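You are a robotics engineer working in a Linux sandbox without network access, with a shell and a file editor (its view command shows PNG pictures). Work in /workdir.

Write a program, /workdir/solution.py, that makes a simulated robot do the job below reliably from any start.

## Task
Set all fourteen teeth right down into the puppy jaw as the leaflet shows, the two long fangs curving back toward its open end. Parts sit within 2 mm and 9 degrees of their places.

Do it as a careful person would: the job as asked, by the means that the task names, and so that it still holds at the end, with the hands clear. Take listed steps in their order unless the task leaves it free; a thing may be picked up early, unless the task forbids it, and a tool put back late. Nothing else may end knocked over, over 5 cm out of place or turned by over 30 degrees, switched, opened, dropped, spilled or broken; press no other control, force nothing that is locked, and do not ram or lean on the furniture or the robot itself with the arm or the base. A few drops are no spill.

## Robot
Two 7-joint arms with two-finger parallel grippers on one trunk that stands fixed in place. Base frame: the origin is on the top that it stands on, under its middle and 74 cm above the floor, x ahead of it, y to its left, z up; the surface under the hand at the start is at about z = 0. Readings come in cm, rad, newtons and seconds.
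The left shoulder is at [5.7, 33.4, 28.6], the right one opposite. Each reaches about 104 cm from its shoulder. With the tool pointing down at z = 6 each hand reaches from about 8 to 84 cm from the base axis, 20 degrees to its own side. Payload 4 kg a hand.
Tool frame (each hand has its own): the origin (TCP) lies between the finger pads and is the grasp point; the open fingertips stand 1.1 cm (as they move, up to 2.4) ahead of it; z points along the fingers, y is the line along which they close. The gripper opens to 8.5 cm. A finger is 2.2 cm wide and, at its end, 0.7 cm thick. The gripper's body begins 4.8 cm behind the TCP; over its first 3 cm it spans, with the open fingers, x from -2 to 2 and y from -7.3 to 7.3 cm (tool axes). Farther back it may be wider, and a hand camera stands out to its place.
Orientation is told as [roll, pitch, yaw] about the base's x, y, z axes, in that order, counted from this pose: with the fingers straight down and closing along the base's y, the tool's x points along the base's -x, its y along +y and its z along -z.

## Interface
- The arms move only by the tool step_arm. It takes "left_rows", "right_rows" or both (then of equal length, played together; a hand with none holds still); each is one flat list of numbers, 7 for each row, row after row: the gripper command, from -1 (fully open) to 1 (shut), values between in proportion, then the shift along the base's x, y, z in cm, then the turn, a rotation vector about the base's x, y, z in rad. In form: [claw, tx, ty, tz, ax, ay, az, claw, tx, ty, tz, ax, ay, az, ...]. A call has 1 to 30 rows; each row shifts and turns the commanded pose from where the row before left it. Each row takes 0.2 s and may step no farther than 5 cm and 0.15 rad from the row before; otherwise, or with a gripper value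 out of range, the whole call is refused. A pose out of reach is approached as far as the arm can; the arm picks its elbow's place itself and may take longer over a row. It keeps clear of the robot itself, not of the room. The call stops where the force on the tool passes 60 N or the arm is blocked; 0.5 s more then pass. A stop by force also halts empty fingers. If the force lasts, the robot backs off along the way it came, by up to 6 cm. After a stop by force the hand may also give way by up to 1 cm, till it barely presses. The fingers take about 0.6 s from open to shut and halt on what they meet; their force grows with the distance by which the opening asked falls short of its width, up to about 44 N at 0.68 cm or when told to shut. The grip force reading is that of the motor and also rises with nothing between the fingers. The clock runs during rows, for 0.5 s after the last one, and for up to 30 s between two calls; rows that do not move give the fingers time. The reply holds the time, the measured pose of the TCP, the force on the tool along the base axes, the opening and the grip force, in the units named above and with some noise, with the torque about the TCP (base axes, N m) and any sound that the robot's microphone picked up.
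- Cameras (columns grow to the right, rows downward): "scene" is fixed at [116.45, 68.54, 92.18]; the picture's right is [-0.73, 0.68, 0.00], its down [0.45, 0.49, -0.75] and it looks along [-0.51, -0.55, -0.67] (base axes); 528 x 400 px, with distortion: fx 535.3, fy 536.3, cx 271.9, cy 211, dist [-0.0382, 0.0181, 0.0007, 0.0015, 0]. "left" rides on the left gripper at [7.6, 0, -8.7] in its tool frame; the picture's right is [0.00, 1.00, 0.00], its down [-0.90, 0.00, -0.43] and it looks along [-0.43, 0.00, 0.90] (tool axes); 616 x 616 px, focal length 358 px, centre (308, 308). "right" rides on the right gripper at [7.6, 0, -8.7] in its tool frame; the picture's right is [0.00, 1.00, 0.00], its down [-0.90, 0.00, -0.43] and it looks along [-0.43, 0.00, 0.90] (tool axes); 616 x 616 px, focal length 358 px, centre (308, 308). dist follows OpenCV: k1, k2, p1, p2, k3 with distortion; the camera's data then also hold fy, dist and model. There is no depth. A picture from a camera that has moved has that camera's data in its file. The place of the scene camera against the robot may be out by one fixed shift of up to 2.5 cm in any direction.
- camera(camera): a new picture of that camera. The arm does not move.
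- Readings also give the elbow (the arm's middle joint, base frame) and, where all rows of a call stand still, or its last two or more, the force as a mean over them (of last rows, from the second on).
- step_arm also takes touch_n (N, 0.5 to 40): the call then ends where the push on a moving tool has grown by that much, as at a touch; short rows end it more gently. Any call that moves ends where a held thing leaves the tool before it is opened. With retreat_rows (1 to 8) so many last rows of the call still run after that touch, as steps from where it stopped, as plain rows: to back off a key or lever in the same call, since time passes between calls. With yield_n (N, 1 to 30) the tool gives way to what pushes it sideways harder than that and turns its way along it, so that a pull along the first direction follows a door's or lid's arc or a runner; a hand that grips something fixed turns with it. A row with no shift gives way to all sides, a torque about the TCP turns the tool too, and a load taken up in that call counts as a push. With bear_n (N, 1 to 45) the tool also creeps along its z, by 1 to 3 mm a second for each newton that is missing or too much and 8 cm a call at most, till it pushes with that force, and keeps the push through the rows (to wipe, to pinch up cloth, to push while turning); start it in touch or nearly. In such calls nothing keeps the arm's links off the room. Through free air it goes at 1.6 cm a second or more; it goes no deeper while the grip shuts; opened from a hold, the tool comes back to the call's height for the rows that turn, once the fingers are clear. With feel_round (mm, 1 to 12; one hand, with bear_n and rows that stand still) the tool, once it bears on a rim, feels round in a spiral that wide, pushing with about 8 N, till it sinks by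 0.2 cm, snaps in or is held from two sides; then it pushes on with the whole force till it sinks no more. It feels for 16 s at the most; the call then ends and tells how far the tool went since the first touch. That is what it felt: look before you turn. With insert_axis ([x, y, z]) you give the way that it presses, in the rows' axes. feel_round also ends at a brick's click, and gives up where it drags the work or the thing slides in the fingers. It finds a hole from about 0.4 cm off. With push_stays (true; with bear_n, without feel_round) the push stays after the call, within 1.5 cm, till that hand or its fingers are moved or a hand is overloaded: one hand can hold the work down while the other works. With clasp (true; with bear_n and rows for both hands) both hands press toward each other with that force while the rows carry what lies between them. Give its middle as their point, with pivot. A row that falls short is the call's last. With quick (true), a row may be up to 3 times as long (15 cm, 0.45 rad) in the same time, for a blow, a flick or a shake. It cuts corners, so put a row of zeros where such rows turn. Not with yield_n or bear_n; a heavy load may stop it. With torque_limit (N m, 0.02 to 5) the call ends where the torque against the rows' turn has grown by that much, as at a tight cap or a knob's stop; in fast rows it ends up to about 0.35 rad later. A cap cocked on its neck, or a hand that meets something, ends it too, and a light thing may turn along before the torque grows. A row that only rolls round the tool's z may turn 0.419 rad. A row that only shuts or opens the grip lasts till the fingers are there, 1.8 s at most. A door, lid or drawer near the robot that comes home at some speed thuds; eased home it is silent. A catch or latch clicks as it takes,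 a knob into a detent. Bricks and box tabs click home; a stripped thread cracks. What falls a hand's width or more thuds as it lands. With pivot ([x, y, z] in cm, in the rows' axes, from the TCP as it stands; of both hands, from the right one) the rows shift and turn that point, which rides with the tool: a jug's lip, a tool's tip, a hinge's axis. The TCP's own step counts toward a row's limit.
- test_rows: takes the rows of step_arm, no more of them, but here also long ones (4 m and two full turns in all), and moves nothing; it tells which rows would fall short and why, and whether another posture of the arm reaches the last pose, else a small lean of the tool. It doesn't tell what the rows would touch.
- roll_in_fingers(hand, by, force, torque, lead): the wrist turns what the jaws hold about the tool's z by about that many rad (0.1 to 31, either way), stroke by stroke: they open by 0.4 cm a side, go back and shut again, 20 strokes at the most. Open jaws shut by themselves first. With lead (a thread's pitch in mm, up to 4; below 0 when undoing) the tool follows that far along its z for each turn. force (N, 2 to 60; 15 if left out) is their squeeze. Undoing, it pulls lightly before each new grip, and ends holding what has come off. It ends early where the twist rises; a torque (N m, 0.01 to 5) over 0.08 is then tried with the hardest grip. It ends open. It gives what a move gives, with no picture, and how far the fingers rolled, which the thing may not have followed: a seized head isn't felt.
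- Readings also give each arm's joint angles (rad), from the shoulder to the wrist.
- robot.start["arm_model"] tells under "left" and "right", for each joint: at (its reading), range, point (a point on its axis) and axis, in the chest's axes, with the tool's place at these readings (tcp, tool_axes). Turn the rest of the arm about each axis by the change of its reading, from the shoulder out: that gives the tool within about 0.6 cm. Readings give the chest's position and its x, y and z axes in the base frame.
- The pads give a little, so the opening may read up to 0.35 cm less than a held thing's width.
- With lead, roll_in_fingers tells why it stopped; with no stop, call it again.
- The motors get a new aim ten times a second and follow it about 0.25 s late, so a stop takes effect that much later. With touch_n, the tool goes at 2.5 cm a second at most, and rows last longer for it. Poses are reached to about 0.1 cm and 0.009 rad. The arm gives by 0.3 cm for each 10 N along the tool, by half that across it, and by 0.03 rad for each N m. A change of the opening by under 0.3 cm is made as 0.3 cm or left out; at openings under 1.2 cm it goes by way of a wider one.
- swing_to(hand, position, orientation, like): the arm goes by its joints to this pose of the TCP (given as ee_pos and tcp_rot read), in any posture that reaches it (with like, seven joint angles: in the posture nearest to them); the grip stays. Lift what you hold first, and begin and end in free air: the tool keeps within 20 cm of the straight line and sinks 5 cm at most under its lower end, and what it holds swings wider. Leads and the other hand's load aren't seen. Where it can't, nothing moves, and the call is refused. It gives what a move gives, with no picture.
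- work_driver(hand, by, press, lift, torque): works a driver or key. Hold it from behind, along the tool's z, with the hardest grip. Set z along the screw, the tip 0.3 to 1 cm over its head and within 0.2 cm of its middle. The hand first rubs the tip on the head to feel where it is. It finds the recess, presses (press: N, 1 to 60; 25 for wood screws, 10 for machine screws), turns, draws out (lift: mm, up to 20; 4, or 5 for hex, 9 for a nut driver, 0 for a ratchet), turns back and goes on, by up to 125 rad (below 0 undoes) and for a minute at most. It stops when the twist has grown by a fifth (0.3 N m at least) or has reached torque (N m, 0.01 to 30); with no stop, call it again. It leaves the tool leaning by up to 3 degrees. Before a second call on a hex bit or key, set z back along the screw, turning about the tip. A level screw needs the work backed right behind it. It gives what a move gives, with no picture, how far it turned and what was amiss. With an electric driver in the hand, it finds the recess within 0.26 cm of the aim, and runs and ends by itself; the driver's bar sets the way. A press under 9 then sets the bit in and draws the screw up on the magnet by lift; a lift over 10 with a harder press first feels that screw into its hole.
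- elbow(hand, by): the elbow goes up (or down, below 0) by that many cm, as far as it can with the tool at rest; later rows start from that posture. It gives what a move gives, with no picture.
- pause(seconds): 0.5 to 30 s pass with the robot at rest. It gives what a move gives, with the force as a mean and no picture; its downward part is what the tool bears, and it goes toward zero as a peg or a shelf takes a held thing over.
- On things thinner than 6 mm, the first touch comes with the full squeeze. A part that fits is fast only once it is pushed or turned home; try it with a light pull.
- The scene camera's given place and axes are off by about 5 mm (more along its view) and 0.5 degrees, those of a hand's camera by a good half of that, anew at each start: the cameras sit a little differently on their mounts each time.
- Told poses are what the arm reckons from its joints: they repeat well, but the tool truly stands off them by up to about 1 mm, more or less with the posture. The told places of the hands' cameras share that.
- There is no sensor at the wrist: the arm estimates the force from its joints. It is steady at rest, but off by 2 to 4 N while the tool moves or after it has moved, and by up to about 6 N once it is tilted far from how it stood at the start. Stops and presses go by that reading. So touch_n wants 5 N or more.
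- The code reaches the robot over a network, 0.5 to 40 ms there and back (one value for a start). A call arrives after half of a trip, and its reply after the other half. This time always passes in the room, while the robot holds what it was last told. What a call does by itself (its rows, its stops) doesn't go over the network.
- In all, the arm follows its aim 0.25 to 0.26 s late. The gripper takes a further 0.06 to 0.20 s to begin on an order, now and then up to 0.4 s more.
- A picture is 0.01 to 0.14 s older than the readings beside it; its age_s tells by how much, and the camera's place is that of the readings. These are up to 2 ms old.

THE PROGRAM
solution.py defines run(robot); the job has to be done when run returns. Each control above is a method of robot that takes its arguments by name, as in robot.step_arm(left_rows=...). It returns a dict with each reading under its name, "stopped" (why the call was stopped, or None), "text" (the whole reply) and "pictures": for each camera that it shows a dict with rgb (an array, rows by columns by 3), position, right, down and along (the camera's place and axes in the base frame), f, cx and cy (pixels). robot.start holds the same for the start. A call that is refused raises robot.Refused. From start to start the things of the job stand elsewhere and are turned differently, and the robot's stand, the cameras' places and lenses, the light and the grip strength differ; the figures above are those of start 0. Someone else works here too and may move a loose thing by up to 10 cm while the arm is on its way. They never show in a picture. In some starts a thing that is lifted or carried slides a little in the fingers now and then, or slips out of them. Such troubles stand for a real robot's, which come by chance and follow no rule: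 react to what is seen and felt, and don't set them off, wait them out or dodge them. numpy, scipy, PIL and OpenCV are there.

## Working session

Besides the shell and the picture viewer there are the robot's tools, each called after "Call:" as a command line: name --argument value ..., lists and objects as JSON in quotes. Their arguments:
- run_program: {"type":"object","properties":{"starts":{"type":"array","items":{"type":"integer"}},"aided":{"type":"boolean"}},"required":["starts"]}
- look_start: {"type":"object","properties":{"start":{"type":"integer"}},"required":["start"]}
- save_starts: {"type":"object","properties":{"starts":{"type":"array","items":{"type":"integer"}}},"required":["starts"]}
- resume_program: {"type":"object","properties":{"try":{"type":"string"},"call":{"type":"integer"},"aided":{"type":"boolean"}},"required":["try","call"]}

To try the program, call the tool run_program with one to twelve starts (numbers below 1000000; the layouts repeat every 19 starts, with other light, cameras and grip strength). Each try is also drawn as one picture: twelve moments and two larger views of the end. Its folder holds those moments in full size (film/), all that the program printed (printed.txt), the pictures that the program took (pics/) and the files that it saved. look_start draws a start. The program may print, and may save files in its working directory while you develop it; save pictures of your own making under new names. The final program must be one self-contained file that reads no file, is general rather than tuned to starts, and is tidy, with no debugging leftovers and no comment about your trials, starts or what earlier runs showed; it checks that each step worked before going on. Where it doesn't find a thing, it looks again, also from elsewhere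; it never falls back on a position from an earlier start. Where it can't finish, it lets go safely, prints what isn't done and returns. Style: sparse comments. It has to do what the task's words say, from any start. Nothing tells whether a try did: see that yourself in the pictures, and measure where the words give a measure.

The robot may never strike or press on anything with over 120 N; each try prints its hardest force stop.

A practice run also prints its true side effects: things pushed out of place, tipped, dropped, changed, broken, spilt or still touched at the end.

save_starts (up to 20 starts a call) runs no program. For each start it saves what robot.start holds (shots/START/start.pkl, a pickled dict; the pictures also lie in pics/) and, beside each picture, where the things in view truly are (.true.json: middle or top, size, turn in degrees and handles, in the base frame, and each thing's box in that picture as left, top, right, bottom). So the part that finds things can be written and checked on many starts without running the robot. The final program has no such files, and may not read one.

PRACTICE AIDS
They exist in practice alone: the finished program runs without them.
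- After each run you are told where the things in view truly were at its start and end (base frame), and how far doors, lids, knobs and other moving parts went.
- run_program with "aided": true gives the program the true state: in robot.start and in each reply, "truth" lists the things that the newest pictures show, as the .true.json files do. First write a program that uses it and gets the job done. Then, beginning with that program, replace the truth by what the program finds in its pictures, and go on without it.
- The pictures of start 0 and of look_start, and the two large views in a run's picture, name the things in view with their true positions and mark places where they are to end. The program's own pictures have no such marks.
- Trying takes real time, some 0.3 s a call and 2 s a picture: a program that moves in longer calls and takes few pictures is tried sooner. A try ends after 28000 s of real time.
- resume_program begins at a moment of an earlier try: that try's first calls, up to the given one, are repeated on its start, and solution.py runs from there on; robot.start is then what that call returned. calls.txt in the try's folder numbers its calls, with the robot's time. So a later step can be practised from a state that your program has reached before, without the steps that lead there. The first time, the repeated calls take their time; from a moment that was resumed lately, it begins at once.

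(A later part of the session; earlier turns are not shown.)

```bash
cd /workdir && cat src/b_vision.py
```

```text
# ---------------------------------------------------------------- pictures


class Camera:
    """Keeps a camera's error on its mount, and evens out its colour cast by the table top."""

    TABLE = np.array([1.09, 1.0, 0.84])

    def __init__(self):
        self.mount = np.eye(4)
        self.tints = []

    def view(self, picture, tool=None, opening=OPEN):
        pixels = picture["rgb"][::4, ::4, :3].reshape(-1, 3) + 1.0
        plain = pixels[pixels[:, 0] < 1.35 * pixels[:, 1]]
        bright = np.median(plain[plain[:, 1] >= np.percentile(plain[:, 1], 62)], axis=0)
        self.tints.append(bright / bright[1])
        gains = self.TABLE / np.median(self.tints[:9], axis=0)
        return View(picture, gains, self.mount, tool, opening)


class View:
    """A picture with its camera; tool and opening are given for a hand's camera."""

    def __init__(self, picture, gains, mount, tool, opening):
        self.rgb = np.ascontiguousarray(picture["rgb"][..., :3] * gains, np.float32)
        axes = np.stack([picture["right"], picture["down"], picture["along"]], axis=1)
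        self.told = frame(picture["position"], Rotation.from_matrix(axes).as_rotvec())
        self.pose = self.told @ mount
        self.focal = np.array([picture["f"], picture.get("fy", picture["f"])])
        self.centre = np.array([picture["cx"], picture["cy"]]) - 0.5
        self.dist = picture.get("dist")
        self.tool, self.opening = tool, opening
        self.size = np.array(self.rgb.shape[1::-1])
        self.root_maps = {}

    @property
    def eye(self):
        return self.pose[:3, 3]

    def project(self, points):
        local = (points - self.eye) @ self.pose[:3, :3]
        xy = local[..., :2] / np.maximum(local[..., 2:], 0.5)
        if self.dist is not None:
            r2 = np.minimum((xy ** 2).sum(-1, keepdims=True), 1.0)
            xy = xy * (1 + self.dist[0] * r2 + self.dist[1] * r2 ** 2)
        return self.centre + self.focal * xy

    def on_level(self, pixel, z):
        ray = self.pose[:3, :3] @ np.append((pixel - self.centre) / self.focal, 1)
        return self.eye + ray * (z - self.eye[2]) / min(ray[2], -1e-3)

    def shows(self, points, margin=3):
        """Which points are in the picture and not behind the camera's own hand."""
        pixels = self.project(points)
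        shown = ((pixels > margin) & (pixels < self.size - 1 - margin)).all(-1)
        if self.tool is not None:
            back = inverse(self.tool)
            eye = apply(back, self.eye)
            rays = apply(back, points) - eye
            rays[abs(rays) < 1e-6] = 1e-6
            for low, high in hand_boxes(self.opening)[2:] + np.array([[-0.1, 0, -0.1], [0.1, 0, 0.1]]):
                a, b = (low - eye) / rays, (high - eye) / rays
                enter, leave = np.minimum(a, b).max(-1), np.maximum(a, b).min(-1)
                shown &= (enter > leave) | (enter > 1)
        return shown

    @cached_property
    def gradients(self):
        smooth = cv2.GaussianBlur(np.sqrt(self.rgb + 8), (0, 0), 0.8)
        return np.gradient(smooth, axis=1), np.gradient(smooth, axis=0)

    @cached_property
    def hsv(self):
        return cv2.cvtColor(cv2.GaussianBlur(self.rgb, (0, 0), 0.8), cv2.COLOR_RGB2HSV)

    @cached_property
    def ivory(self):
        smooth = cv2.GaussianBlur(self.rgb, (0, 0), 0.8) + 4
        red, green, blue = np.moveaxis(smooth, -1, 0)
        return (ramp(red / blue, 0.9, 1.0) * ramp(red / green, 1.4, 1.25)
                * ramp(self.hsv[..., 1], 0.55, 0.42) * ramp(green, 40, 80))

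    @cached_property
    def pink(self):
        red, green, blue = np.moveaxis(self.rgb, -1, 0)
        return ramp(red - green - 1.5 * np.maximum(green - blue, 0), 8, 60) * ramp(red, 70, 130)

    @cached_property
    def slate(self):
        red, green, blue = np.moveaxis(cv2.GaussianBlur(self.rgb, (0, 0), 1.0) + 4, -1, 0)
        return (ramp(blue / red, 0.86, 0.98) * ramp(blue / red, 1.9, 1.6) * ramp(green / red, 1.55, 1.35)
                * ramp(green, 200, 165))

    def root_colour(self, kind):
        if kind not in self.root_maps:
            hue, saturation, value = np.moveaxis(self.hsv, -1, 0)
            middle, spread, vivid = kind.colour
            off = abs((hue - middle + 180) % 360 - 180)
            self.root_maps[kind] = (ramp(off, spread, 0.55 * spread) * ramp(saturation, vivid, vivid + 0.13)
                                    * ramp(value, 15, 35))
        return self.root_maps[kind]


def sample(image, pixels, how=cv2.INTER_LINEAR):
    pixels = np.asarray(pixels, np.float32)
    return cv2.remap(image, pixels[..., 0], pixels[..., 1], how, borderMode=cv2.BORDER_REPLICATE)


def peak_offset(before, at, after):
    return 0.5 * (before - after) / np.minimum(before - 2 * at + after, -1e-6)


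def paint(view, kind, pose, mask, corner=(0, 0), parts=slice(None)):
    for part in kind.parts[parts]:
        pixels = np.clip(view.project(apply(pose, part)) - corner, -2000, 2000)
        cv2.fillConvexPoly(mask, cv2.convexHull(np.round(pixels * 16).astype(np.int32)), 1, shift=4)
    return mask


def covered_by(view, teeth):
    mask = np.zeros(view.rgb.shape[:2], np.uint8)
    for tooth in teeth:
        paint(view, tooth.kind, tooth.pose, mask, parts=slice(int(tooth.sunk), None))
    return cv2.dilate(mask, np.ones((5, 5), np.uint8))


# ---------------------------------------------------------------- fitting poses

STANDING_PLAY = (0.5, 0.5, 0.03, 0.01, 0.01, 0.02)
FALLEN_PLAY = (0.3, 0.3, 0.3, 0.2, 0.2, 0.2)


@dataclass
class Marks:
    """Points of a thing, each seen on a line through a pixel."""
    view: View
    points: np.ndarray
    pixels: np.ndarray
    normals: np.ndarray
    spread: float

    def misses(self, pose):
        return ((self.view.project(apply(pose, self.points)) - self.pixels) * self.normals).sum(-1)


def solve_pose(prior, play, about, marks, start=None):
    """The pose that fits the marks; play is its spread about prior, in the axes of about."""
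    play = np.array(play, float)
    local = inverse(about) @ prior

    def pose_at(x):
        return about @ frame(x[:3] * play[:3], x[3:] * play[3:]) @ local

    def misses(x):
        pose = pose_at(x)
        return np.concatenate([m.misses(pose) for m in marks])

    x = np.zeros(6)
    if start is not None:
        step = inverse(about) @ start @ inverse(local)
        x = np.r_[step[:3, 3], turn_between(np.eye(4), step)] / play
    spread = np.concatenate([np.full(len(m.points), m.spread) for m in marks])
    for tolerance in (3.0, 1.5, 0.8, 0.6, 0.6):
        miss = misses(x)
        slope = np.stack([(misses(x + d) - miss) / 1e-3 for d in np.eye(6) * 1e-3], axis=1)
        weighted = slope.T / (spread ** 2 * (1 + (miss / tolerance) ** 2))
        x = x - np.linalg.solve(weighted @ slope + np.eye(6), weighted @ miss + x)
    return pose_at(x)


def outline(view, tooth, covered=None, spacing=1.5):
    """The tooth's visible outline: its points, pixels, outward normals, and which are of the root."""
    kind = tooth.kind
    from_above = apply(inverse(tooth.pose), view.eye)[2] > kind.depth
    hulls = []
    for index in range(int(tooth.sunk), len(kind.parts)):
        pixels = view.project(apply(tooth.pose, kind.parts[index]))
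        order = cv2.convexHull(pixels.astype(np.float32), returnPoints=False)[:, 0]
        corners = pixels[order]
        sides = np.roll(corners, -1, axis=0) - corners
        lengths = np.maximum(np.linalg.norm(sides, axis=1), 1e-6)
        normals = sides[:, ::-1] * (1, -1) / lengths[:, None]
        hulls.append((index, kind.parts[index][order], corners, normals, lengths))
    rows = []
    for index, points, corners, normals, lengths in hulls:
        along = np.r_[0, np.cumsum(lengths)]
        at = np.arange(0.5, min(along[-1], 900), spacing)
        side = np.searchsorted(along, at) - 1
        part = ((at - along[side]) / lengths[side])[:, None]
        points = points[side] * (1 - part) + np.roll(points, -1, axis=0)[side] * part
        pixels = view.project(apply(tooth.pose, points))
        keep = np.ones(len(at), bool)
        for other, _, other_corners, other_normals, _ in hulls:
            in_front = other == 0 if from_above else index == 0
            if other != index and not in_front:
                outside = (pixels @ other_normals.T - (other_corners * other_normals).sum(1)).max(1)
                keep &= outside > (-0.1 if index and other else 0.8)
        rows.append(np.c_[points, pixels, normals[side], np.full(len(at), index == 0)][keep])
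    rows = np.vstack(rows)
    keep = view.shows(apply(tooth.pose, rows[:, :3]), margin=8)
    if covered is not None and len(rows):
        keep &= sample(covered, rows[None, :, 3:5], cv2.INTER_NEAREST)[0] == 0
    rows = rows[keep]
    return rows[:, :3], rows[:, 3:5], rows[:, 5:7], rows[:, 7] > 0


def edge_strength(view, pixels, normals):
    across, down = (sample(g, pixels) for g in view.gradients)
    return np.linalg.norm(across * normals[:, None, :1] + down * normals[:, None, 1:], axis=-1)


def colour_inside(view, kind, pixels, normals, of_root):
    inside = pixels - 2.2 * normals[:, None]
    return np.where(of_root[:, None], sample(view.root_colour(kind), inside), sample(view.ivory, inside))


def edge_merit(view, kind, pixels, normals, of_root):
    edge = edge_strength(view, pixels, normals)
    return edge / (edge + 0.3) * (0.3 + 0.7 * colour_inside(view, kind, pixels, normals, of_root))


def outline_marks(view, tooth, reach, covered=None):
    """Marks on the edges within reach pixels of the outline, and the outline's length."""
    points, pixels, normals, of_root = outline(view, tooth, covered)
    if not len(points):
        return Marks(view, points, pixels, normals, 1.0), 0
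    steps = np.arange(-reach - 1.5, reach + 1.51, 0.25)
    line = pixels[:, None] + steps[:, None] * normals[:, None]
    profile = sample(view.rgb, line, cv2.INTER_CUBIC)
    edge = np.linalg.norm(profile[:, 6:] - profile[:, :-6], axis=-1)
    steps, line = steps[3:-3], line[:, 3:-3]
    peaks = (edge[:, 1:-1] >= edge[:, :-2]) & (edge[:, 1:-1] > edge[:, 2:]) & (edge[:, 1:-1] > 10)
    merit = (np.sqrt(edge) * np.exp(-0.5 * (steps / reach) ** 2)
             * (0.3 + colour_inside(view, tooth.kind, line, normals, of_root)))[:, 1:-1] * peaks
    row, best = np.arange(len(points)), merit.argmax(1) + 1
    offset = steps[best] + 0.25 * peak_offset(*(edge[row, best + i] for i in (-1, 0, 1)))
    found = peaks.any(1)
    return Marks(view, points[found], (pixels + offset[:, None] * normals)[found], normals[found], 1.0), len(row)


def agreement(view, tooth, covered=None):
    """The share of the outline that lies on an edge; None where too little of it shows."""
    marks, length = outline_marks(view, tooth, 2, covered)
    return (abs(marks.misses(tooth.pose)) < 0.9).sum() / length if length >= 15 else None


def slid_to_fit(view, tooth, radius):
    """The tooth, slid on its level by up to radius pixels to where its outline fits best."""
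    _, pixels, normals, of_root = outline(view, tooth, spacing=3)
    if len(pixels) < 8:
        return tooth
    steps = np.linspace(-radius, radius, 2 * int(np.ceil(radius / 1.5)) + 1)
    shifts = np.array(list(product(steps, steps)))
    merit = edge_merit(view, tooth.kind, pixels[:, None] + shifts, normals, of_root).mean(0)
    middle = tooth.middle
    there = view.on_level(view.project(middle) + shifts[merit.argmax()], middle[2])
    return Tooth(tooth.kind, shifted(tooth.pose, there - middle), tooth.sunk)


def fit_tooth(views, tooth, play, about=None, prior=None, reaches=(3, 2, 1.5)):
    prior = tooth.pose if prior is None else prior
    about = frame(tooth.middle) if about is None else about
    for reach in reaches:
        marks = [outline_marks(view, tooth, reach)[0] for view in views]
        tooth = Tooth(tooth.kind, solve_pose(prior, play, about, marks, tooth.pose), tooth.sunk)
    return tooth


def find_held(view, tooth, knocked):
    """Fit a held tooth: carried it slides down in the fingers, knocked it also shifts and tips."""
    closing = view.tool[:3, 1]
    about = level(*apply(view.tool, (0, 0, 1.8)), np.arctan2(closing[1], closing[0]) - np.pi / 2)
    sight = about[:3, 3] - view.eye
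    if knocked:
        along, down, tips, play = np.linspace(-0.6, 0.6, 21), (0,), range(-10, 11, 2), (0.3, 0.05, 0.1)
    elif norm(sight[:2]) < 0.3 * norm(sight):   # from straight above a slide does not show
        along, down, tips, play = (0,), (0,), (0,), (0.06, 0.02, 0.01)
    else:
        along, down, tips, play = (0,), np.linspace(-0.3, 1.2, 16), (-3, 0, 3), (0.06, 0.25, 0.03)
    slides = np.array(list(product(along, (-0.07, 0, 0.07), np.negative(down))))
    shifts = slides @ about[:3, :3].T
    guesses = []
    for degrees in tips:
        tipped = about @ frame(turn=Y * np.radians(degrees)) @ inverse(about) @ tooth.pose
        points, _, normals, of_root = outline(view, Tooth(tooth.kind, tipped, False), spacing=3)
        if len(points) >= 8:
            pixels = view.project(apply(tipped, points)[:, None] + shifts)
            merit = np.average(edge_merit(view, tooth.kind, pixels, normals, of_root), axis=0, weights=1 + of_root)
            merit -= 0.03 * np.linalg.norm(slides, axis=1) + 0.002 * abs(degrees)
            guesses.append((merit.max(), shifted(tipped, shifts[merit.argmax()])))
    fits = [fit_tooth([view], Tooth(tooth.kind, pose, False), (play[0], 0.1, play[1], 0.02, play[2], 0.012),
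                      about, tooth.pose, reaches=(2, 1.5))
            for _, pose in sorted(guesses, key=lambda guess: -guess[0])[:3]]
    return max(fits, key=lambda fit: agreement(view, fit) or 0, default=tooth)


def likeness(views, tooth):
    """What speaks for a loose tooth: the colours of its root and crown, and edges along its outline."""
    total = 0.0
    for view in views:
        pixels = view.project(tooth.points)
        low = np.clip(pixels.min(0) - 1, 0, view.size - 2).astype(int)
        high = np.clip(pixels.max(0) + 2, low + 1, view.size).astype(int)
        window = np.s_[low[1]:high[1], low[0]:high[0]]
        root, crown = (paint(view, tooth.kind, tooth.pose, np.zeros((high - low)[::-1], np.uint8), low, parts) > 0
                       for parts in (slice(1), slice(1, None)))
        if apply(inverse(tooth.pose), view.eye)[2] > tooth.kind.depth:
            root &= ~crown
        colour = ((2 * view.root_colour(tooth.kind)[window] - 1)[root].sum()
                  + (view.ivory[window] - 1)[crown & ~root].sum())
        _, pixels, normals, _ = outline(view, tooth, spacing=3)
        edge = edge_strength(view, pixels[:, None], normals) if len(pixels) else np.zeros(0)
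        scale = view.focal[0] / norm(tooth.middle - view.eye)
        total += colour / scale ** 2 + 1.5 * (edge / (edge + 0.25) - 0.45).sum() / scale
    return total / len(views)


def root_blobs(view, kind, covered):
    """The middles of the patches of a root's colour, with their areas."""
    mask = ((view.root_colour(kind) > 0.5) & (covered == 0)).astype(np.uint8)
    mask = cv2.morphologyEx(mask, cv2.MORPH_OPEN, np.ones((4, 4), np.uint8))
    _, _, stats, middles = cv2.connectedComponentsWithStats(mask)
    return [(middle, s[4]) for middle, s in zip(middles[1:], stats[1:]) if s[4] < 3000]


def find_fallen(views, kind, near, ground):
    """A tooth in any pose, whose root is within a few centimetres of near; None if there is none."""
    steps = np.arange(-2.6, 2.61, 0.2)
    places = near + np.array(list(product(steps, repeat=3)))
    places = places[places[:, 2] > 0.2].reshape(-1, 1, 3)
    blurred = [cv2.GaussianBlur(view.root_colour(kind), (0, 0), 7) for view in views]
    merit = np.prod([sample(image, view.project(places)) + 0.02 for image, view in zip(blurred, views)], axis=0)
    root = places[merit.argmax(), 0]
    turns = np.arange(0, np.pi if kind.two_way else 2 * np.pi, np.pi / 12)
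    lying = []
    for tilt, yaws in ((25, 8), (55, 16), (80, 24), (100, 24), (125, 16), (160, 6)):
        for yaw, roll in product(np.arange(yaws) * 2 * np.pi / yaws, turns[::3]):
            turn = Rotation.from_euler("ZYZ", (yaw, np.radians(tilt), roll)).as_rotvec()
            lying.append(Tooth(kind, frame(root, turn) @ frame((0, 0, -0.45 * kind.depth)), False))
    heights = set(ground(root + rectangle(0, 1, 1)).round(1))
    standing = [slid_to_fit(view, Tooth(kind, level(*root[:2], z, yaw), False), 24)
                for z, yaw, view in product(heights, turns, views[:2])]
    fits = []
    for guesses, count in ((lying, 12), (standing, 4)):
        for tooth in sorted(guesses, key=lambda guess: -likeness(views, guess))[:count]:
            for reaches in ((6, 4), (3, 2, 1.5)):
                tooth = fit_tooth(views, tooth, FALLEN_PLAY, reaches=reaches)
            fits.append(tooth)
    tooth = max(fits, key=lambda fit: likeness(views, fit))
    share = np.mean([agreement(view, tooth) or 0 for view in views])
    DBG("  fallen", tooth.kind.name, tooth.middle, tooth.pose[2, :3], likeness(views, tooth), share)
    return tooth if share > 0.62 and likeness(views, tooth) > 0.2 else None


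# ---------------------------------------------------------------- jaw and trays


def plan_grid(half_x, half_y, cell):
    nx, ny = int(half_x / cell), int(half_y / cell)
    return np.stack(np.meshgrid(np.arange(-nx, nx + 1), np.arange(-ny, ny + 1)), -1) * cell


def match_plan(views, feature, z, stencil, middle, radius, cell, yaws, away_from=()):
    """Lay a stencil (a function of x, y) on the pictures' plan at height z: best pose and its merit."""
    grid = plan_grid(radius + 17, radius + 17, cell) + middle[:2]
    points = np.dstack([grid, np.full(grid.shape[:2], z)])
    total, count = np.zeros((2, *grid.shape[:2]), np.float32)
    for view in views:
        shown = view.shows(points)
        total += shown * (2 * sample(getattr(view, feature), view.project(points)) - 1)
        count += shown
    plan = total / np.maximum(count, 1)
    local = plan_grid(17, 17, cell)
    edge = len(local) // 2
    places = grid[edge:-edge, edge:-edge]
    allowed = np.ones(places.shape[:2], bool)
    for pose in away_from:
        allowed &= np.linalg.norm(places - pose[:2, 3], axis=-1) > 16
    best, best_merit = None, -np.inf
    for yaw in yaws:
        weights = stencil(local @ level(0, 0, 0, yaw)[:2, :2]).astype(np.float32)
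        weights /= 2 * np.where(weights > 0, weights[weights > 0].sum(), -weights[weights < 0].sum())
        merit = np.where(allowed, cv2.matchTemplate(plan, weights, cv2.TM_CCORR), -1)
        if merit.max() > best_merit:
            best_merit = float(merit.max())
            best = level(*places[np.unravel_index(merit.argmax(), merit.shape)], z, yaw)
    return best, best_merit


def draw_gum():
    gum = np.zeros((360, 360), np.uint8)
    cv2.fillPoly(gum, [np.round((GUM + 18) * 160).astype(np.int32)], 1, shift=4)
    x, y = np.meshgrid(np.arange(360) / 10 - 18, np.arange(360) / 10 - 18)
    outside = cv2.distanceTransform(1 - gum, cv2.DIST_L2, 5) / 10
    tongue = (x / 3.2) ** 2 + ((y - 1.8) / 8) ** 2 < 1
    weights = gum - 1.0 * ((outside > 0.2) & (outside < 2.5) & ~tongue)
    for socket in SOCKETS:
        half_x, half_y, _ = socket.kind.root
        weights[(abs(x - socket.x) < half_x + RIM) & (abs(y - socket.y) < half_y + RIM)] = -2
    return gum, weights.astype(np.float32)


GUM_PLAN, GUM_WEIGHTS = draw_gum()


def jaw_height(points):
    """The height of the jaw's surface over the table, at points in its frame."""
    xy = points[:, :2]
    tongue = 1 - (xy[:, 0] / 3.2) ** 2 - ((xy[:, 1] - 1.8) / 8) ** 2
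    height = PLATE_TOP * (abs(xy) < PLATE).all(1) + TONGUE_HEIGHT * np.sqrt(np.maximum(tongue, 0))
    return np.where(sample(GUM_PLAN, (xy[None] + 18) * 10)[0] > 0, GUM_TOP, height)


def gum_stencil(xy):
    return sample(GUM_WEIGHTS, (xy + 18) * 10)


def jaw_stencil(xy):
    radius = np.hypot(xy[..., 0] / 8.5, xy[..., 1] / 10.5)
    return 1.0 * (radius < 1) - ((radius > 1.3) & (radius < 1.6))


def tray_stencil(xy):
    outside = (abs(xy) - TRAY).max(-1)
    return ramp(-outside, 0, 0.4) - ramp(outside, 0, 0.4) * (outside < 2)


WORK_MIDDLE = np.array([50.0, 0.0])


def spot_jaw(views):
    pose, merit = match_plan(views, "pink", 3.0, jaw_stencil, WORK_MIDDLE, 55, 0.6,
                             np.radians(np.arange(0, 180, 20)))
    return pose if merit > 0.4 else None


def spot_tray(views, away_from, middle=WORK_MIDDLE, radius=65):
    pose, merit = match_plan(views, "slate", 1.5, tray_stencil, middle, radius, 0.6,
                             np.radians(np.arange(0, 180, 6)), away_from)
    if merit < 0.42:
        return None
    return match_plan(views, "slate", 1.5, tray_stencil, pose[:2, 3], 1.5, 0.2,
                      heading(pose) + np.radians(np.arange(-5, 5.1, 1)))[0]


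def outline_jaw(view, near, radius):
    """The jaw's pose from the shape of its gum, to a few millimetres."""
    pose, merit = match_plan([view], "pink", GUM_TOP, gum_stencil, near, radius, 0.3,
                             np.radians(np.arange(0, 360, 5)))
    pose, merit = match_plan([view], "pink", GUM_TOP, gum_stencil, pose[:2, 3], 1, 0.12,
                             heading(pose) + np.radians(np.arange(-4, 4.1, 0.8)))
    return pose if merit > 0.3 else None


def rims_shown(view, jaw, sockets, covered):
    shown = []
    for socket in sockets:
        border = apply(jaw, socket.border)
        hidden = sample(covered, view.project(border)[None], cv2.INTER_NEAREST).any()
        if view.shows(border, margin=8).all() and not hidden:
            shown.append(socket)
    return shown


def ivory_over(view, jaw, socket):
    """How much of a socket's mouth is hidden by a crown."""
    mouth = apply(jaw, section(0.3, *np.multiply(socket.kind.root[:2], 0.6)) + socket.mouth)
    return float(sample(view.ivory, view.project(mouth)[None]).mean())


def rim_marks(view, jaw, sockets, reach):
    """Marks on the middles of the open sockets, found by the two edges of their rims."""
    cell, found = 0.02, []
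    for socket in sockets:
        half = np.array(socket.kind.root[:2]) + 0.017
        local = plan_grid(*(half + RIM + 0.12), cell)
        steps = int(reach / cell)
        grid = plan_grid(*(local[-1, -1] + (steps + 0.5) * cell), cell)
        points = apply(jaw, np.dstack([grid, np.zeros(grid.shape[:2])]) + socket.mouth)
        patch = cv2.GaussianBlur(sample(view.rgb, view.project(points), cv2.INTER_CUBIC), (0, 0), 1)
        merit = 0
        for axis in (0, 1):
            edge = np.sqrt(np.linalg.norm(np.gradient(patch, axis=1 - axis), axis=2))
            lines = sum(np.exp(-0.5 * ((abs(local[..., axis]) - half[axis] - out) / 0.03) ** 2)
                        * (abs(local[..., 1 - axis]) < half[1 - axis] + out) for out in (0, RIM))
            merit = merit + cv2.matchTemplate(edge, (lines / lines.sum()).astype(np.float32), cv2.TM_CCORR)
        i, j = np.unravel_index(merit.argmax(), merit.shape)
        if min(i, j) > 0 and max(i, j) < 2 * steps and merit[i, j] > 3.0:
            shift = np.array([j + peak_offset(*merit[i, j - 1:j + 2]) - steps,
                              i + peak_offset(*merit[i - 1:i + 2, j]) - steps, 0]) * cell
            found.append(np.r_[socket.mouth, view.project(apply(jaw, socket.mouth + shift))])
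    found = np.repeat(np.reshape(found, (-1, 5)), 2, axis=0)
    return Marks(view, found[:, :3], found[:, 3:], np.tile(np.eye(2), (len(found) // 2, 1)), 0.15)


def fit_mount(marks, jaw):
    """The camera's error on its mount and the jaw's pose, from rims seen from several sides."""
    def unpack(x):
        return (frame(x[:3] * 0.3, x[3:6] * 0.005),
                level(*(jaw[:2, 3] + x[6:8] * 3), GUM_TOP + x[8] * 0.04, heading(jaw) + x[9] * 0.3))

    def misses(x):
        mount, pose = unpack(x)
        for m, sway in zip(marks, x[10:].reshape(-1, 6)):
            m.view.pose = shifted(m.view.told @ mount @ frame(turn=sway[3:] * 4e-4), sway[:3] * 0.02)
        return np.concatenate([m.misses(pose) / m.spread for m in marks] + [x])

    fit = least_squares(misses, np.zeros(10 + 6 * len(marks)), loss="soft_l1", f_scale=2.0, max_nfev=40)
    seen = misses(fit.x)[:-len(fit.x)]
    sound = np.mean(abs(seen) < 3) > 0.8 and abs(fit.x).max() < 5
    return unpack(fit.x) if sound else None


# ---------------------------------------------------------------- teeth on a tray


def crown_blobs(view, tray):
    """The bright blobs on a tray: a picture of their labels, and their middles."""
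    area = np.zeros(view.rgb.shape[:2], np.uint8)
    corners = view.project(apply(tray, rectangle(0.3, TRAY[0] - 1.2, TRAY[1] - 1.2)))
    cv2.fillConvexPoly(area, np.clip(corners, -3000, 3000).astype(np.int32), 1)
    smooth = np.log(cv2.GaussianBlur(view.rgb, (0, 0), 0.8) + 8)
    warmth = 2.0 * smooth[..., 0] - 1.3 * smooth[..., 2]
    ground = cv2.medianBlur(np.clip(warmth * 50, 0, 255).astype(np.uint8), 75) / 50
    ground = np.minimum(ground, np.median(warmth[area > 0]) + 0.15) if area.any() else ground
    bright = (warmth - ground > 0.34) & (view.ivory > 0.2) & (area > 0)
    bright = cv2.morphologyEx(bright.astype(np.uint8), cv2.MORPH_OPEN, np.ones((3, 3), np.uint8))
    count, labels, stats, middles = cv2.connectedComponentsWithStats(bright)
    return np.where(area > 0, labels, -1), [m for m, s in zip(middles[1:], stats[1:]) if s[4] > 50]


def overlap(view, labels, tooth):
    """How well the crown's shape covers the blob under it."""
    mask = paint(view, tooth.kind, tooth.pose, np.zeros(labels.shape, np.uint8), parts=slice(1, None))
    mask = (mask > 0) & (labels >= 0)
    under = labels[mask]
    if not under.any():
        return 0.0
    blob = labels == np.bincount(under[under > 0]).argmax()
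    return (blob & mask).sum() / (blob | mask).sum()


def teeth_on_tray(views, tray):
    """Tell each standing tooth by the kind and turn whose outline fits best in all views."""
    blobs = [crown_blobs(view, tray) for view in views]
    teeth = []
    for view, (_, middles) in zip(views, blobs):
        for pixel in middles:
            if covered_by(view, teeth)[int(pixel[1]), int(pixel[0])]:
                continue
            guesses = []
            for kind, flip in product(KINDS, (0, np.pi)):
                if flip and kind.two_way:
                    continue
                x, y, _ = view.on_level(pixel, TRAY_FLOOR + 0.6 * kind.depth + 0.4 * kind.top)
                tooth = Tooth(kind, level(x, y, TRAY_FLOOR, heading(tray) + flip))
                tooth = slid_to_fit(view, tooth, 9)
                tooth = fit_tooth(views, tooth, STANDING_PLAY, reaches=(4, 2))
                shares = [(share + overlap(v, labels, tooth)) / 2 for v, (labels, _) in zip(views, blobs)
                          if (share := agreement(v, tooth)) is not None]
                guesses.append((np.mean(shares) if shares else 0, tooth))
            share, tooth = max(guesses, key=lambda guess: guess[0])
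            DBG("tray", tooth.kind.name, tooth.pose[:2, 3], sorted([round(g[0], 2) for g in guesses])[::-1][:3])
            if share > 0.65 and all(gap(tooth.pose, other.pose) > 2 for other in teeth):
                teeth.append(tooth)
    return teeth
```

```bash
cd /workdir && cat src/d_bench.py src/e_plan.py
```

```text
# ---------------------------------------------------------------- what stands where


class Bench:
    """Finds the jaw, the trays and the teeth, and keeps track of them."""

    def __init__(self, robot):
        self.robot = robot
        readings = dict(robot.start)
        self.arms = [Arm(robot, readings, name) for name in ("left", "right")]
        self.scene = Camera()
        self.jaw = None
        self.trays = []
        self.loose = []
        self.filled = {}   # socket: the half turn of its tooth
        self.stocktakings = 0

    @property
    def seated(self):
        return [Tooth(socket.kind, self.jaw @ socket.seat @ flip) for socket, flip in self.filled.items()]

    @property
    def empty(self):
        return [socket for socket in SOCKETS if socket not in self.filled]

    @property
    def missing(self):
        """The kinds of which fewer are known than needed."""
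        return [kind for kind in KINDS if sum(socket.kind is kind for socket in self.empty)
                > sum(tooth.kind is kind for tooth in self.loose)]

    @property
    def floor(self):
        """The height above which the hands are free to move."""
        return max([7.55] + [tooth.points[:, 2].max() for tooth in self.loose + self.seated]) + 1.25

    def ground(self, points):
        height = jaw_height(apply(inverse(self.jaw), points))
        for tray in self.trays:
            height = np.maximum(height, TRAY_TOP * (beyond(tray, TRAY, points) < 0))
        return height

    def outside(self, points):
        """How far the points get from the jaw and the trays, out where unknown things stand."""
        return max(0, np.min([beyond(pose, TRAY, points) for pose in [self.jaw] + self.trays], axis=0).max())

    def use(self, arm):
        for other in self.arms:
            if other is not arm or arm.twisted:
                other.park()

    def arms_for(self, point):
        arms = [arm for arm in self.arms if arm.calibrated]
        return sorted(arms, key=lambda arm: abs(norm(point[:2] - arm.shoulder[:2]) - 45) + 8 * arm.parked)

    def look_at(self, arm, target, distance, yaws):
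        self.use(arm)
        for yaw in yaws:
            for pose in arm.viewpoints(target, distance, yaw):
                if arm.can_follow(arm.route(pose, 11)):
                    arm.travel(pose, 11)
                    return arm.look()
        return None

    def look_round(self, arm, target, distance, winds):
        """Pictures of a place from several sides."""
        arm.asked = arm.asked and OPEN
        views = []
        for wind in sorted(winds, reverse=bool(arm.roll > 0)):
            yaws = arm.yaw_at(target, wind * np.array([1, 0.7]))
            views.append(self.look_at(arm, target, distance + 5 * (len(views) % 2), yaws))
        return [view for view in views if view]

    def overviews(self):
        """The scene camera's picture, and then ever more from the hands, high over the table."""
        self.use(None)
        views = [self.scene.view(self.robot.camera(camera="scene")["pictures"]["scene"])]
        yield views
        for arm in self.arms:
            for sideways in (15, -28):
                goal = level(*(arm.shoulder[:2] + (42, sideways * np.sign(arm.shoulder[1]))), arm.HIGH, 0)
                arm.move(goal @ level(0, 0, 0, arm.yaw_at(goal[:3, 3], 0)) @ DOWN)
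                views.append(arm.look())
            arm.parked = False
            arm.park()
            yield views[1:]

    # ---- the jaw

    def calibrate(self, arm):
        """Fit the hand camera's mount to the rims, seen from four sides."""
        marks = []
        for view in self.look_round(arm, np.append(self.jaw[:2, 3], GUM_TOP), 22, (-1.9, -0.65, 0.65, 1.9)):
            jaw = outline_jaw(view, self.jaw[:2, 3], 13)
            if jaw is not None:
                self.jaw = jaw
                marks.append(rim_marks(view, jaw, rims_shown(view, jaw, self.empty, covered_by(view, self.seated)), 0.4))
        marks = [m for m in marks if len(m.points) >= 8]
        fit = fit_mount(marks, self.jaw) if len(marks) >= 3 else None
        DBG("calibrate", arm.name, [len(m.points) // 2 for m in marks], fit and (fit[0][:3, 3], turn_between(np.eye(4), fit[0]) * 100, fit[1][:3, 3], np.degrees(heading(fit[1]))))
        if fit is None:
            raise Trouble("the jaw's rims could not be measured")
        arm.camera.mount, self.jaw = fit
        arm.calibrated = True

    def measure_jaw(self, view, held=()):
        """Correct the jaw's pose by its rims and teeth; tells whether they are where they should be."""
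        seated = self.seated
        shown = rims_shown(view, self.jaw, self.empty, covered_by(view, [*seated, *held]))
        rims = rim_marks(view, self.jaw, shown, 0.35)
        edges = []
        for tooth in seated:
            edge, length = outline_marks(view, tooth, 3, covered_by(view, [t for t in (*seated, *held) if t is not tooth]))
            edge.points, edge.spread = apply(inverse(self.jaw) @ tooth.pose, edge.points), 2.0
            edges += [(edge, length)] * (length >= 25)
        marks = [rims] + [edge for edge, _ in edges]
        about = frame(apply(self.jaw, np.vstack([m.points for m in marks] + [np.zeros(3)]).mean(0)))
        jaw = solve_pose(level(*self.jaw[:2, 3], GUM_TOP, heading(self.jaw)),
                         (0.3, 0.3, 0.05, 0.001, 0.001, 0.01), about, marks)
        fitting = ((abs(rims.misses(jaw)).reshape(-1, 2).max(1) < 1).sum()
                   + sum((abs(edge.misses(jaw)) < 0.9).sum() > 0.5 * length for edge, length in edges))
        DBG("  jaw", fitting, "of", len(shown), "+", len(edges), jaw[:3, 3], np.degrees(heading(jaw)))
        if fitting < max(2, 0.4 * (len(shown) + len(edges))):
            return False
        self.jaw = jaw
        return True

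    def find_jaw(self, arm):
        """Find the jaw anew, near where it last was."""
        for wind in (0, 1.5, -1.5):
            target = np.append(self.jaw[:2, 3], GUM_TOP)
            view = self.look_at(arm, target, 28, arm.yaw_at(target, np.array([wind, wind + 0.6, wind - 0.6])))
            jaw = view and outline_jaw(view, target, 14)
            if jaw is not None:
                self.jaw = jaw
                if self.measure_jaw(view):
                    return
        raise Trouble("the jaw is not where it was")

    def occupants(self, view, socket):
        """For each way round: how well a tooth in the socket fits the picture, and how much too high it is."""
        covered = covered_by(view, [tooth for s, tooth in zip(self.filled, self.seated) if s is not socket])
        found = []
        for flip in HALF_TURNS[:1] if socket.kind.two_way else HALF_TURNS:
            tooth = Tooth(socket.kind, self.jaw @ socket.seat @ flip)
            fit = fit_tooth([view], tooth, (0.02, 0.02, 0.5, 0.01, 0.01, 0.01))
            share = agreement(view, fit, covered)
            found.append((np.nan, np.nan) if share is None else (share, fit.pose[2, 3] - tooth.pose[2, 3]))
        return np.array(found)

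    def check_sockets(self, sockets):
        """See from all sides which of these sockets hold a tooth; one that does not sit right counts as loose."""
        arm = self.arms_for(self.jaw[:3, 3])[0]
        middle = np.mean([socket.mouth for socket in sockets], axis=0) + Z
        seen = {socket: [] for socket in sockets}
        for view in self.look_round(arm, apply(self.jaw, middle), 22, (-1.9, -0.65, 0.65, 1.9)):
            if not self.measure_jaw(view):
                continue
            for socket in sockets:
                fits = self.occupants(view, socket)
                if not np.isnan(fits).any():
                    seen[socket].append((fits, ivory_over(view, self.jaw, socket)))
        if min(map(len, seen.values())) < 2:
            raise Trouble("the sockets could not be seen")
        doubtful = []
        for socket, sights in seen.items():
            fits, ivory = (np.median(values, axis=0) for values in zip(*sights))
            way = fits[:, 0].argmax()
            share, high = fits[way]
            DBG("  socket", socket.kind.name, socket.x, len(sights), way, share, high, ivory)
            if ivory < 0.2 and share < 0.75:
                self.filled.pop(socket, None)
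            elif share > 0.65 and way == 0 and high < 0.25:
                self.filled.setdefault(socket, HALF_TURNS[0])
            elif share > 0.65:
                self.filled.pop(socket, None)
                self.add_loose(Tooth(socket.kind, shifted(self.jaw @ socket.seat @ HALF_TURNS[way], Z * max(high, 0))))
            elif socket in self.filled:
                doubtful.append(socket)
        for socket in doubtful:
            flip = self.filled.pop(socket)
            if not self.examine(socket.kind, apply(self.jaw, socket.mouth)):
                self.filled[socket] = flip

    # ---- the teeth

    def add_loose(self, tooth):
        new = all(norm(tooth.middle - other.middle) > 0.8 for other in self.loose + self.seated)
        self.loose += [tooth] * new
        return new

    def survey(self, tray, turn):
        """Find the teeth that stand in a tray's holes; gives the tray's pose, or None."""
        views = []
        for arm in self.arms_for(tray[:3, 3]):
            arm.asked = OPEN
            for yaw in heading(tray) + turn + np.array([0, -np.pi / 2]):
                yaws = sorted((yaw, yaw + np.pi), key=lambda yaw: abs(arm.wind(level(*tray[:3, 3], yaw) @ DOWN)))
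                views += filter(None, [self.look_at(arm, tray[:3, 3], 29, yaws)])
            if len(views) >= 2:
                break
        tray = spot_tray(views, [self.jaw], tray[:2, 3], 12) if views else None
        if tray is not None:
            self.loose = [t for t in self.loose if not t.sunk or beyond(tray, TRAY, t.middle) > 0]
            for tooth in teeth_on_tray(views, tray):
                self.add_loose(tooth)
        return tray

    def take_stock(self):
        """Find everything afresh."""
        self.stocktakings += 1
        for views in self.overviews():
            jaw, trays = spot_jaw(views), []
            while jaw is not None and len(trays) < 2 and (tray := spot_tray(views, [jaw] + trays)) is not None:
                trays.append(tray)
            if len(trays) == 2:
                break
        if jaw is None:
            raise Trouble("the jaw is not to be seen")
        self.jaw = jaw
        arms = [arm for arm in self.arms if norm(jaw[:2, 3] - arm.shoulder[:2]) < 68]
        if not arms:
            raise Trouble("the jaw is out of reach")
        if all(arm.calibrated for arm in arms) or self.filled:
            self.find_jaw(self.arms_for(jaw[:3, 3])[0])
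        for arm in arms:
            if not arm.calibrated and len(self.empty) >= 6:
                self.calibrate(arm)
        places = [tooth.middle for tooth in self.loose if not tooth.sunk]
        self.loose = []
        self.trays = [found for tray in trays if (found := self.survey(tray, np.pi / 4)) is not None]
        if self.missing:
            self.check_sockets(SOCKETS)
        if self.missing:
            self.search(places + [pose[:3, 3] for pose in [self.jaw] + self.trays])
        if self.missing:
            turn = 0.5 * self.stocktakings
            self.trays = [found for tray in trays if (found := self.survey(tray, turn)) is not None]
        if self.missing and self.stocktakings % 3 == 0:
            self.search([apply(pose, (x, y, 0)) for pose in self.trays for x, y in product((-16, 16), repeat=2)])

    def examine(self, kind, near):
        """Look closely for a loose tooth; tells whether a new one was found."""
        for arm in self.arms_for(near):
            views = self.look_round(arm, near, 19, (-1.7, 0, 1.7))
            if len(views) >= 2:
                tooth = find_fallen(views, kind, near, self.ground)
                return tooth is not None and self.add_loose(tooth)
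        return False

    def suspects(self, view):
        """Places with the colour of a missing tooth's root, the likeliest first."""
        covered = covered_by(view, [Tooth(t.kind, t.pose, False) for t in self.loose] + self.seated)
        for socket in SOCKETS:
            cv2.fillConvexPoly(covered, view.project(apply(self.jaw, socket.border)).round().astype(np.int32), 1)
        found = []
        for kind in self.missing:
            for pixel, area in root_blobs(view, kind, covered):
                ray = np.array([view.on_level(pixel, z) for z in np.arange(5.2, 0.4, -0.2)])
                point = ray[np.argmax(ray[:, 2] < self.ground(ray) + 0.7)]
                area *= (norm(point - view.eye) / view.focal[0]) ** 2
                if 0.15 < area < 9 and self.outside(point) < 30:
                    found.append((min(area, 1.5) - self.outside(point) / 15, kind, point))
        return [suspect[1:] for suspect in sorted(found, key=lambda suspect: -suspect[0])]

    def search(self, places):
        """Look round these places for teeth that have fallen."""
        examined = []
        first = 2.2 * np.sin(self.stocktakings)
        for wind, place in product((first, first - 2.4 * np.sign(first)), places):
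            for arm in self.arms_for(place)[:1]:
                for view in self.look_round(arm, np.append(place[:2], 2.0), 33, [wind]):
                    for kind, point in self.suspects(view)[:3]:
                        DBG("  suspect", kind.name, point)
                        if kind in self.missing and all(norm(point - other) > 2 for other in examined):
                            examined.append(point)
                            self.examine(kind, point)
            if not self.missing:
                return


# ---------------------------------------------------------------- planning

WIDE, NARROW = SPARES = 1.6, 0.7   # the opening beyond a tooth's width
WIDEST = np.array([(10.3, 0, -8), (0, 7.3, -5), (0, -7.3, -5)])
SPOTS = [(i * x, j * y) for x, y in ((3, 3.75), (3, 8), (6.2, 3.75)) for i in (-1, 1) for j in (-1, 1)]


@dataclass(eq=False)
class Grasp:
    pose: np.ndarray   # the tool in the tooth's frame
    width: float
    spare: float
    cost: float


@dataclass(eq=False)
class Plan:
    arm: Arm
    tooth: Tooth
    grasp: Grasp
    goal: np.ndarray        # the tooth's pose, in the jaw's frame if it goes into a socket
    socket: Socket = None

    @property
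    def take(self):
        return self.tooth.pose @ self.grasp.pose


def hand_turn(axis, side, degrees):
    return level(0, 0, 0, side + (1 - axis) * np.pi / 2) @ DOWN @ frame(turn=Y * np.radians(degrees))


def upright_grasps(tooth):
    """By the crown's foot, with the fingers clear of the gum."""
    kind = tooth.kind
    width = kind.width(kind.close_along)
    offsets = (0, 0.45, -0.45) if kind is INCISOR else (0,)
    for side, degrees, offset in product((0, np.pi), (0, 7, -7, 14, -14, 20, -20, 26, -26, 32, -32, 38, -38), offsets):
        tool = hand_turn(kind.close_along, side, degrees)
        corners = apply(tool, [(offset - 0.95, 0, 0), (offset + 0.95, 0, 0)])
        tool = shifted(tool, Z * (kind.depth + 0.28 - corners[:, 2].min()))
        yield Grasp(tool @ frame((offset, 0, -tip_ahead(width))), width, WIDE, abs(degrees) / 3 + abs(offset))


def righting_grasps(tooth):
    """By the crown, at a slant that lets the tooth be stood up."""
    kind = tooth.kind
    for axis, side, degrees in product((0, 1), (0, np.pi), (0, 20, -20, 38, -38, 45, -45, 52, -52)):
        tool = shifted(hand_turn(axis, side, degrees), Z * (kind.depth + 0.6))
        tilt = np.degrees(np.arccos(-(tooth.pose @ tool)[2, 2] * 0.999))
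        if tilt < 56 and abs(tooth.pose[2, axis]) < 0.5:
            width = kind.width(axis)
            for ahead, aside, spare in product((0.7, 0.5, 0.35, 0.2), (0, 0.35, -0.35, 0.7, -0.7, 0.85, -0.85), SPARES):
                yield Grasp(tool @ frame((aside, 0, ahead - tip_ahead(width))), width, spare,
                            (tilt ** 2 + degrees ** 2) / 400 + 2 / min(ahead, 1.1 - abs(aside)) + 2 / spare)


def rough_grasps(tooth):
    """From above, across the tooth or end to end, however it lies."""
    kind = tooth.kind
    for axis, side in product(range(3), (1, -1)):
        x, y, slope = side * tooth.pose[:3, axis]
        if abs(slope) > 0.72:
            continue
        turn = level(0, 0, 0, np.arctan2(-x, y)) @ frame(turn=X * np.clip(np.arcsin(slope), -0.3, 0.3)) @ DOWN
        closing = turn[:3, 1]
        sides = tooth.points @ closing
        width = np.ptp(sides)
        middle = apply(tooth.pose, (0, 0, kind.depth + 0.5))
        middle += closing * (sides.min() + width / 2 - middle @ closing)
        for degrees, aside, ahead, spare in product((0, 15, -15, 30, -30), (0, 0.5, -0.5, 0.9, -0.9),
                                                    (0.6, 0.4, 0.2), SPARES):
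            tool = shifted(turn, middle) @ frame((0, 0, 0), Y * np.radians(degrees))
            yield Grasp(inverse(tooth.pose) @ tool @ frame((aside, 0, ahead - tip_ahead(width))), width, spare,
                        3 * (axis == 2) + 4 * abs(slope) + abs(degrees) / 10 + 2 * abs(aside) + 1 / ahead + 2 / spare)


def flattened(pose, most=np.pi):
    """Turned by at most so much toward lying on one of its sides, with the root a little lower."""
    roll = np.round(np.arctan2(pose[2, 1], -pose[2, 0]) / (np.pi / 2)) * np.pi / 2
    flat = level(0, 0, 0, np.arctan2(pose[1, 2], pose[0, 2])) @ frame(turn=Y * np.radians(82)) @ level(0, 0, 0, roll)
    turn = turn_between(pose, flat)
    return frame(turn=turn * min(1, most / max(norm(turn), 1e-9))) @ pose


def on_tray(kind, turn, place):
    """The pose of a tooth that is turned so and rests with its middle over the place."""
    pose = shifted(turn, place - apply(turn, Z * kind.top / 2))
    return shifted(pose, Z * (TRAY_TOP - apply(pose, kind.points)[:, 2].min()))


class Planner:
    """Chooses a tooth's way: into a socket, or first to a tray, to stand there or to lie better."""

    def __init__(self, bench):
        self.bench = bench
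        self.met_something = []   # tool poses

    def is_clear(self, tool, width, spare, teeth, least):
        wider = min(spare, OPEN - width) / 2
        hand = apply(tool, hand_points(width, wider))
        if (hand[:, 2] - self.bench.ground(hand)).min() < 0.05:
            return False
        points = np.vstack([t.points for t in teeth if gap(t.pose, tool) < 25] + [np.zeros((0, 3))])
        boxes = hand_boxes(width, wider)
        return all(clearance(shifted(tool, Z * up), boxes, points) > least for up in (0, 0.8, 2, 4))

    def risk(self, arm, tool):
        """Infinite if the pose is out of reach, or if the wrist would be low over the unknown."""
        if not arm.reaches(tool) or not arm.reaches(shifted(tool, 8 * Z)) or tool[2, 2] > -0.5:
            return np.inf
        wrist = arm.wrist(tool) + arm.shoulder
        if wrist[2] < 30 and self.bench.outside(wrist) > 8:
            return np.inf
        met = any(norm(tool[:3] - pose[:3]) < 1.0 for pose in self.met_something)
        return max(self.bench.outside(apply(tool, WIDEST)) - 6, 0) / 1.5 + 6 * met

    def open_sockets(self, kind):
        """Incisors go in side by side, so that each has a free side for the fingers."""
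        sockets = [socket for socket in self.bench.empty if socket.kind is kind]
        done = [socket for socket in self.bench.filled if socket.kind is kind]
        if kind is INCISOR and done:
            return [s for s in sockets if any(abs(s.x - d.x) < 2 for d in done)]
        return sockets

    def in_base(self, plan):
        return self.bench.jaw @ plan.goal if plan.socket else plan.goal

    def sockets(self, tooth):
        others = np.vstack([t.points for t in self.bench.loose if t is not tooth] + [np.full(3, 99.0)])
        return [(socket.seat @ flip, socket) for socket in self.open_sockets(tooth.kind) for flip in tooth.kind.flips
                if cdist(apply(self.bench.jaw, socket.border), others).min() > 0.3]

    def places(self, tooth, turn):
        """Poses between a tray's holes, for the tooth turned so and then about the vertical."""
        others = np.vstack([t.points for t in self.bench.loose if t is not tooth] + [np.full(3, 99.0)])
        for tray, (x, y), yaw in product(self.bench.trays, SPOTS, np.arange(12) * np.pi / 6):
            pose = on_tray(tooth.kind, level(0, 0, 0, heading(tray) + yaw) @ turn, apply(tray, (x, y, 0)))
            points = apply(pose, tooth.kind.points)
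            if beyond(tray, TRAY, points).max() < -2 and cdist(points[::5, :2], others[::5, :2]).min() > 1.2:
                yield pose, None

    def takes(self, tooth, stage, others):
        """The grasps that an arm has room for, the best first."""
        if stage == 0 and not tooth.upright:
            return
        grasps = (upright_grasps, righting_grasps, rough_grasps)[stage](tooth)
        arms = [arm for arm in self.bench.arms if arm.calibrated]
        takes = [(grasp.cost + arm.strain(tooth.pose @ grasp.pose) + arm.parked, arm, grasp)
                 for grasp, arm in product(grasps, arms)]
        for cost, arm, grasp in sorted(takes, key=lambda take: take[0]):
            tool = tooth.pose @ grasp.pose
            if (risk := self.risk(arm, tool)) < np.inf and self.is_clear(tool, grasp.width, grasp.spare, others, 0.2):
                yield cost + risk, arm, grasp

    def plans(self, teeth, stage):
        """Plans for these teeth, the best first; stage counts the stops on the way to the socket."""
        bench, options = self.bench, []
        for tooth in teeth:
            others = [t for t in bench.loose + bench.seated if t is not tooth]
            takes = list(islice(self.takes(tooth, stage, others), 4 if stage else 80))
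            if not takes:
                continue
            turn = flattened(tooth.pose, 0.65) if stage == 2 and not tooth.upright else np.eye(4)
            goals = self.places(tooth, turn) if stage else self.sockets(tooth)
            for goal, (cost, arm, grasp) in product(goals, takes):
                plan = Plan(arm, tooth, grasp, *goal)
                put = self.in_base(plan) @ grasp.pose
                cost += (arm.strain(put) + self.risk(arm, put) + gap(plan.take, put) / 20
                         + 0.7 * abs(arm.wind(plan.take) - arm.wind(put)))
                options += [(cost, plan, others)] * int(cost < np.inf)
        for _, plan, others in sorted(options, key=lambda option: option[0]):
            put = shifted(self.in_base(plan) @ plan.grasp.pose, Z * 0.6 * (stage == 2))
            if self.is_clear(put, plan.grasp.width, NARROW if plan.socket else WIDE, others, 0.12):
                yield plan

    def leads_on(self, plan):
        """Whether the tooth can be taken up again where the plan leaves it."""
        kind, bench = plan.tooth.kind, self.bench
        others = [t for t in bench.loose + bench.seated if t is not plan.tooth]
        moved = Tooth(kind, plan.goal, False)
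        if not moved.upright:
            moved.pose = on_tray(kind, flattened(moved.pose), moved.middle)
            return any(self.takes(moved, 1, others))
        kept, bench.loose = bench.loose, [t for t in bench.loose if t is not plan.tooth]
        onward = any(self.plans([moved], 0))
        bench.loose = kept
        return onward

    def choose(self, teeth, stages):
        for stage in stages:
            dead_ends, tested = [], 0
            for plan in self.plans(teeth, stage):
                if len(dead_ends) > 120 or tested > 25:
                    break
                if any(plan.goal is goal for goal in dead_ends):
                    continue
                if stage and not self.leads_on(plan):
                    dead_ends.append(plan.goal)
                    continue
                put, over = self.in_base(plan) @ plan.grasp.pose, shifted(plan.take, 8 * Z)
                self.bench.use(plan.arm)
                if plan.arm.can_follow(plan.arm.route(over, self.bench.floor)
                                       + [plan.take, over, shifted(put, 6 * Z), put]):
                    return plan
                tested += 1
        return None
```

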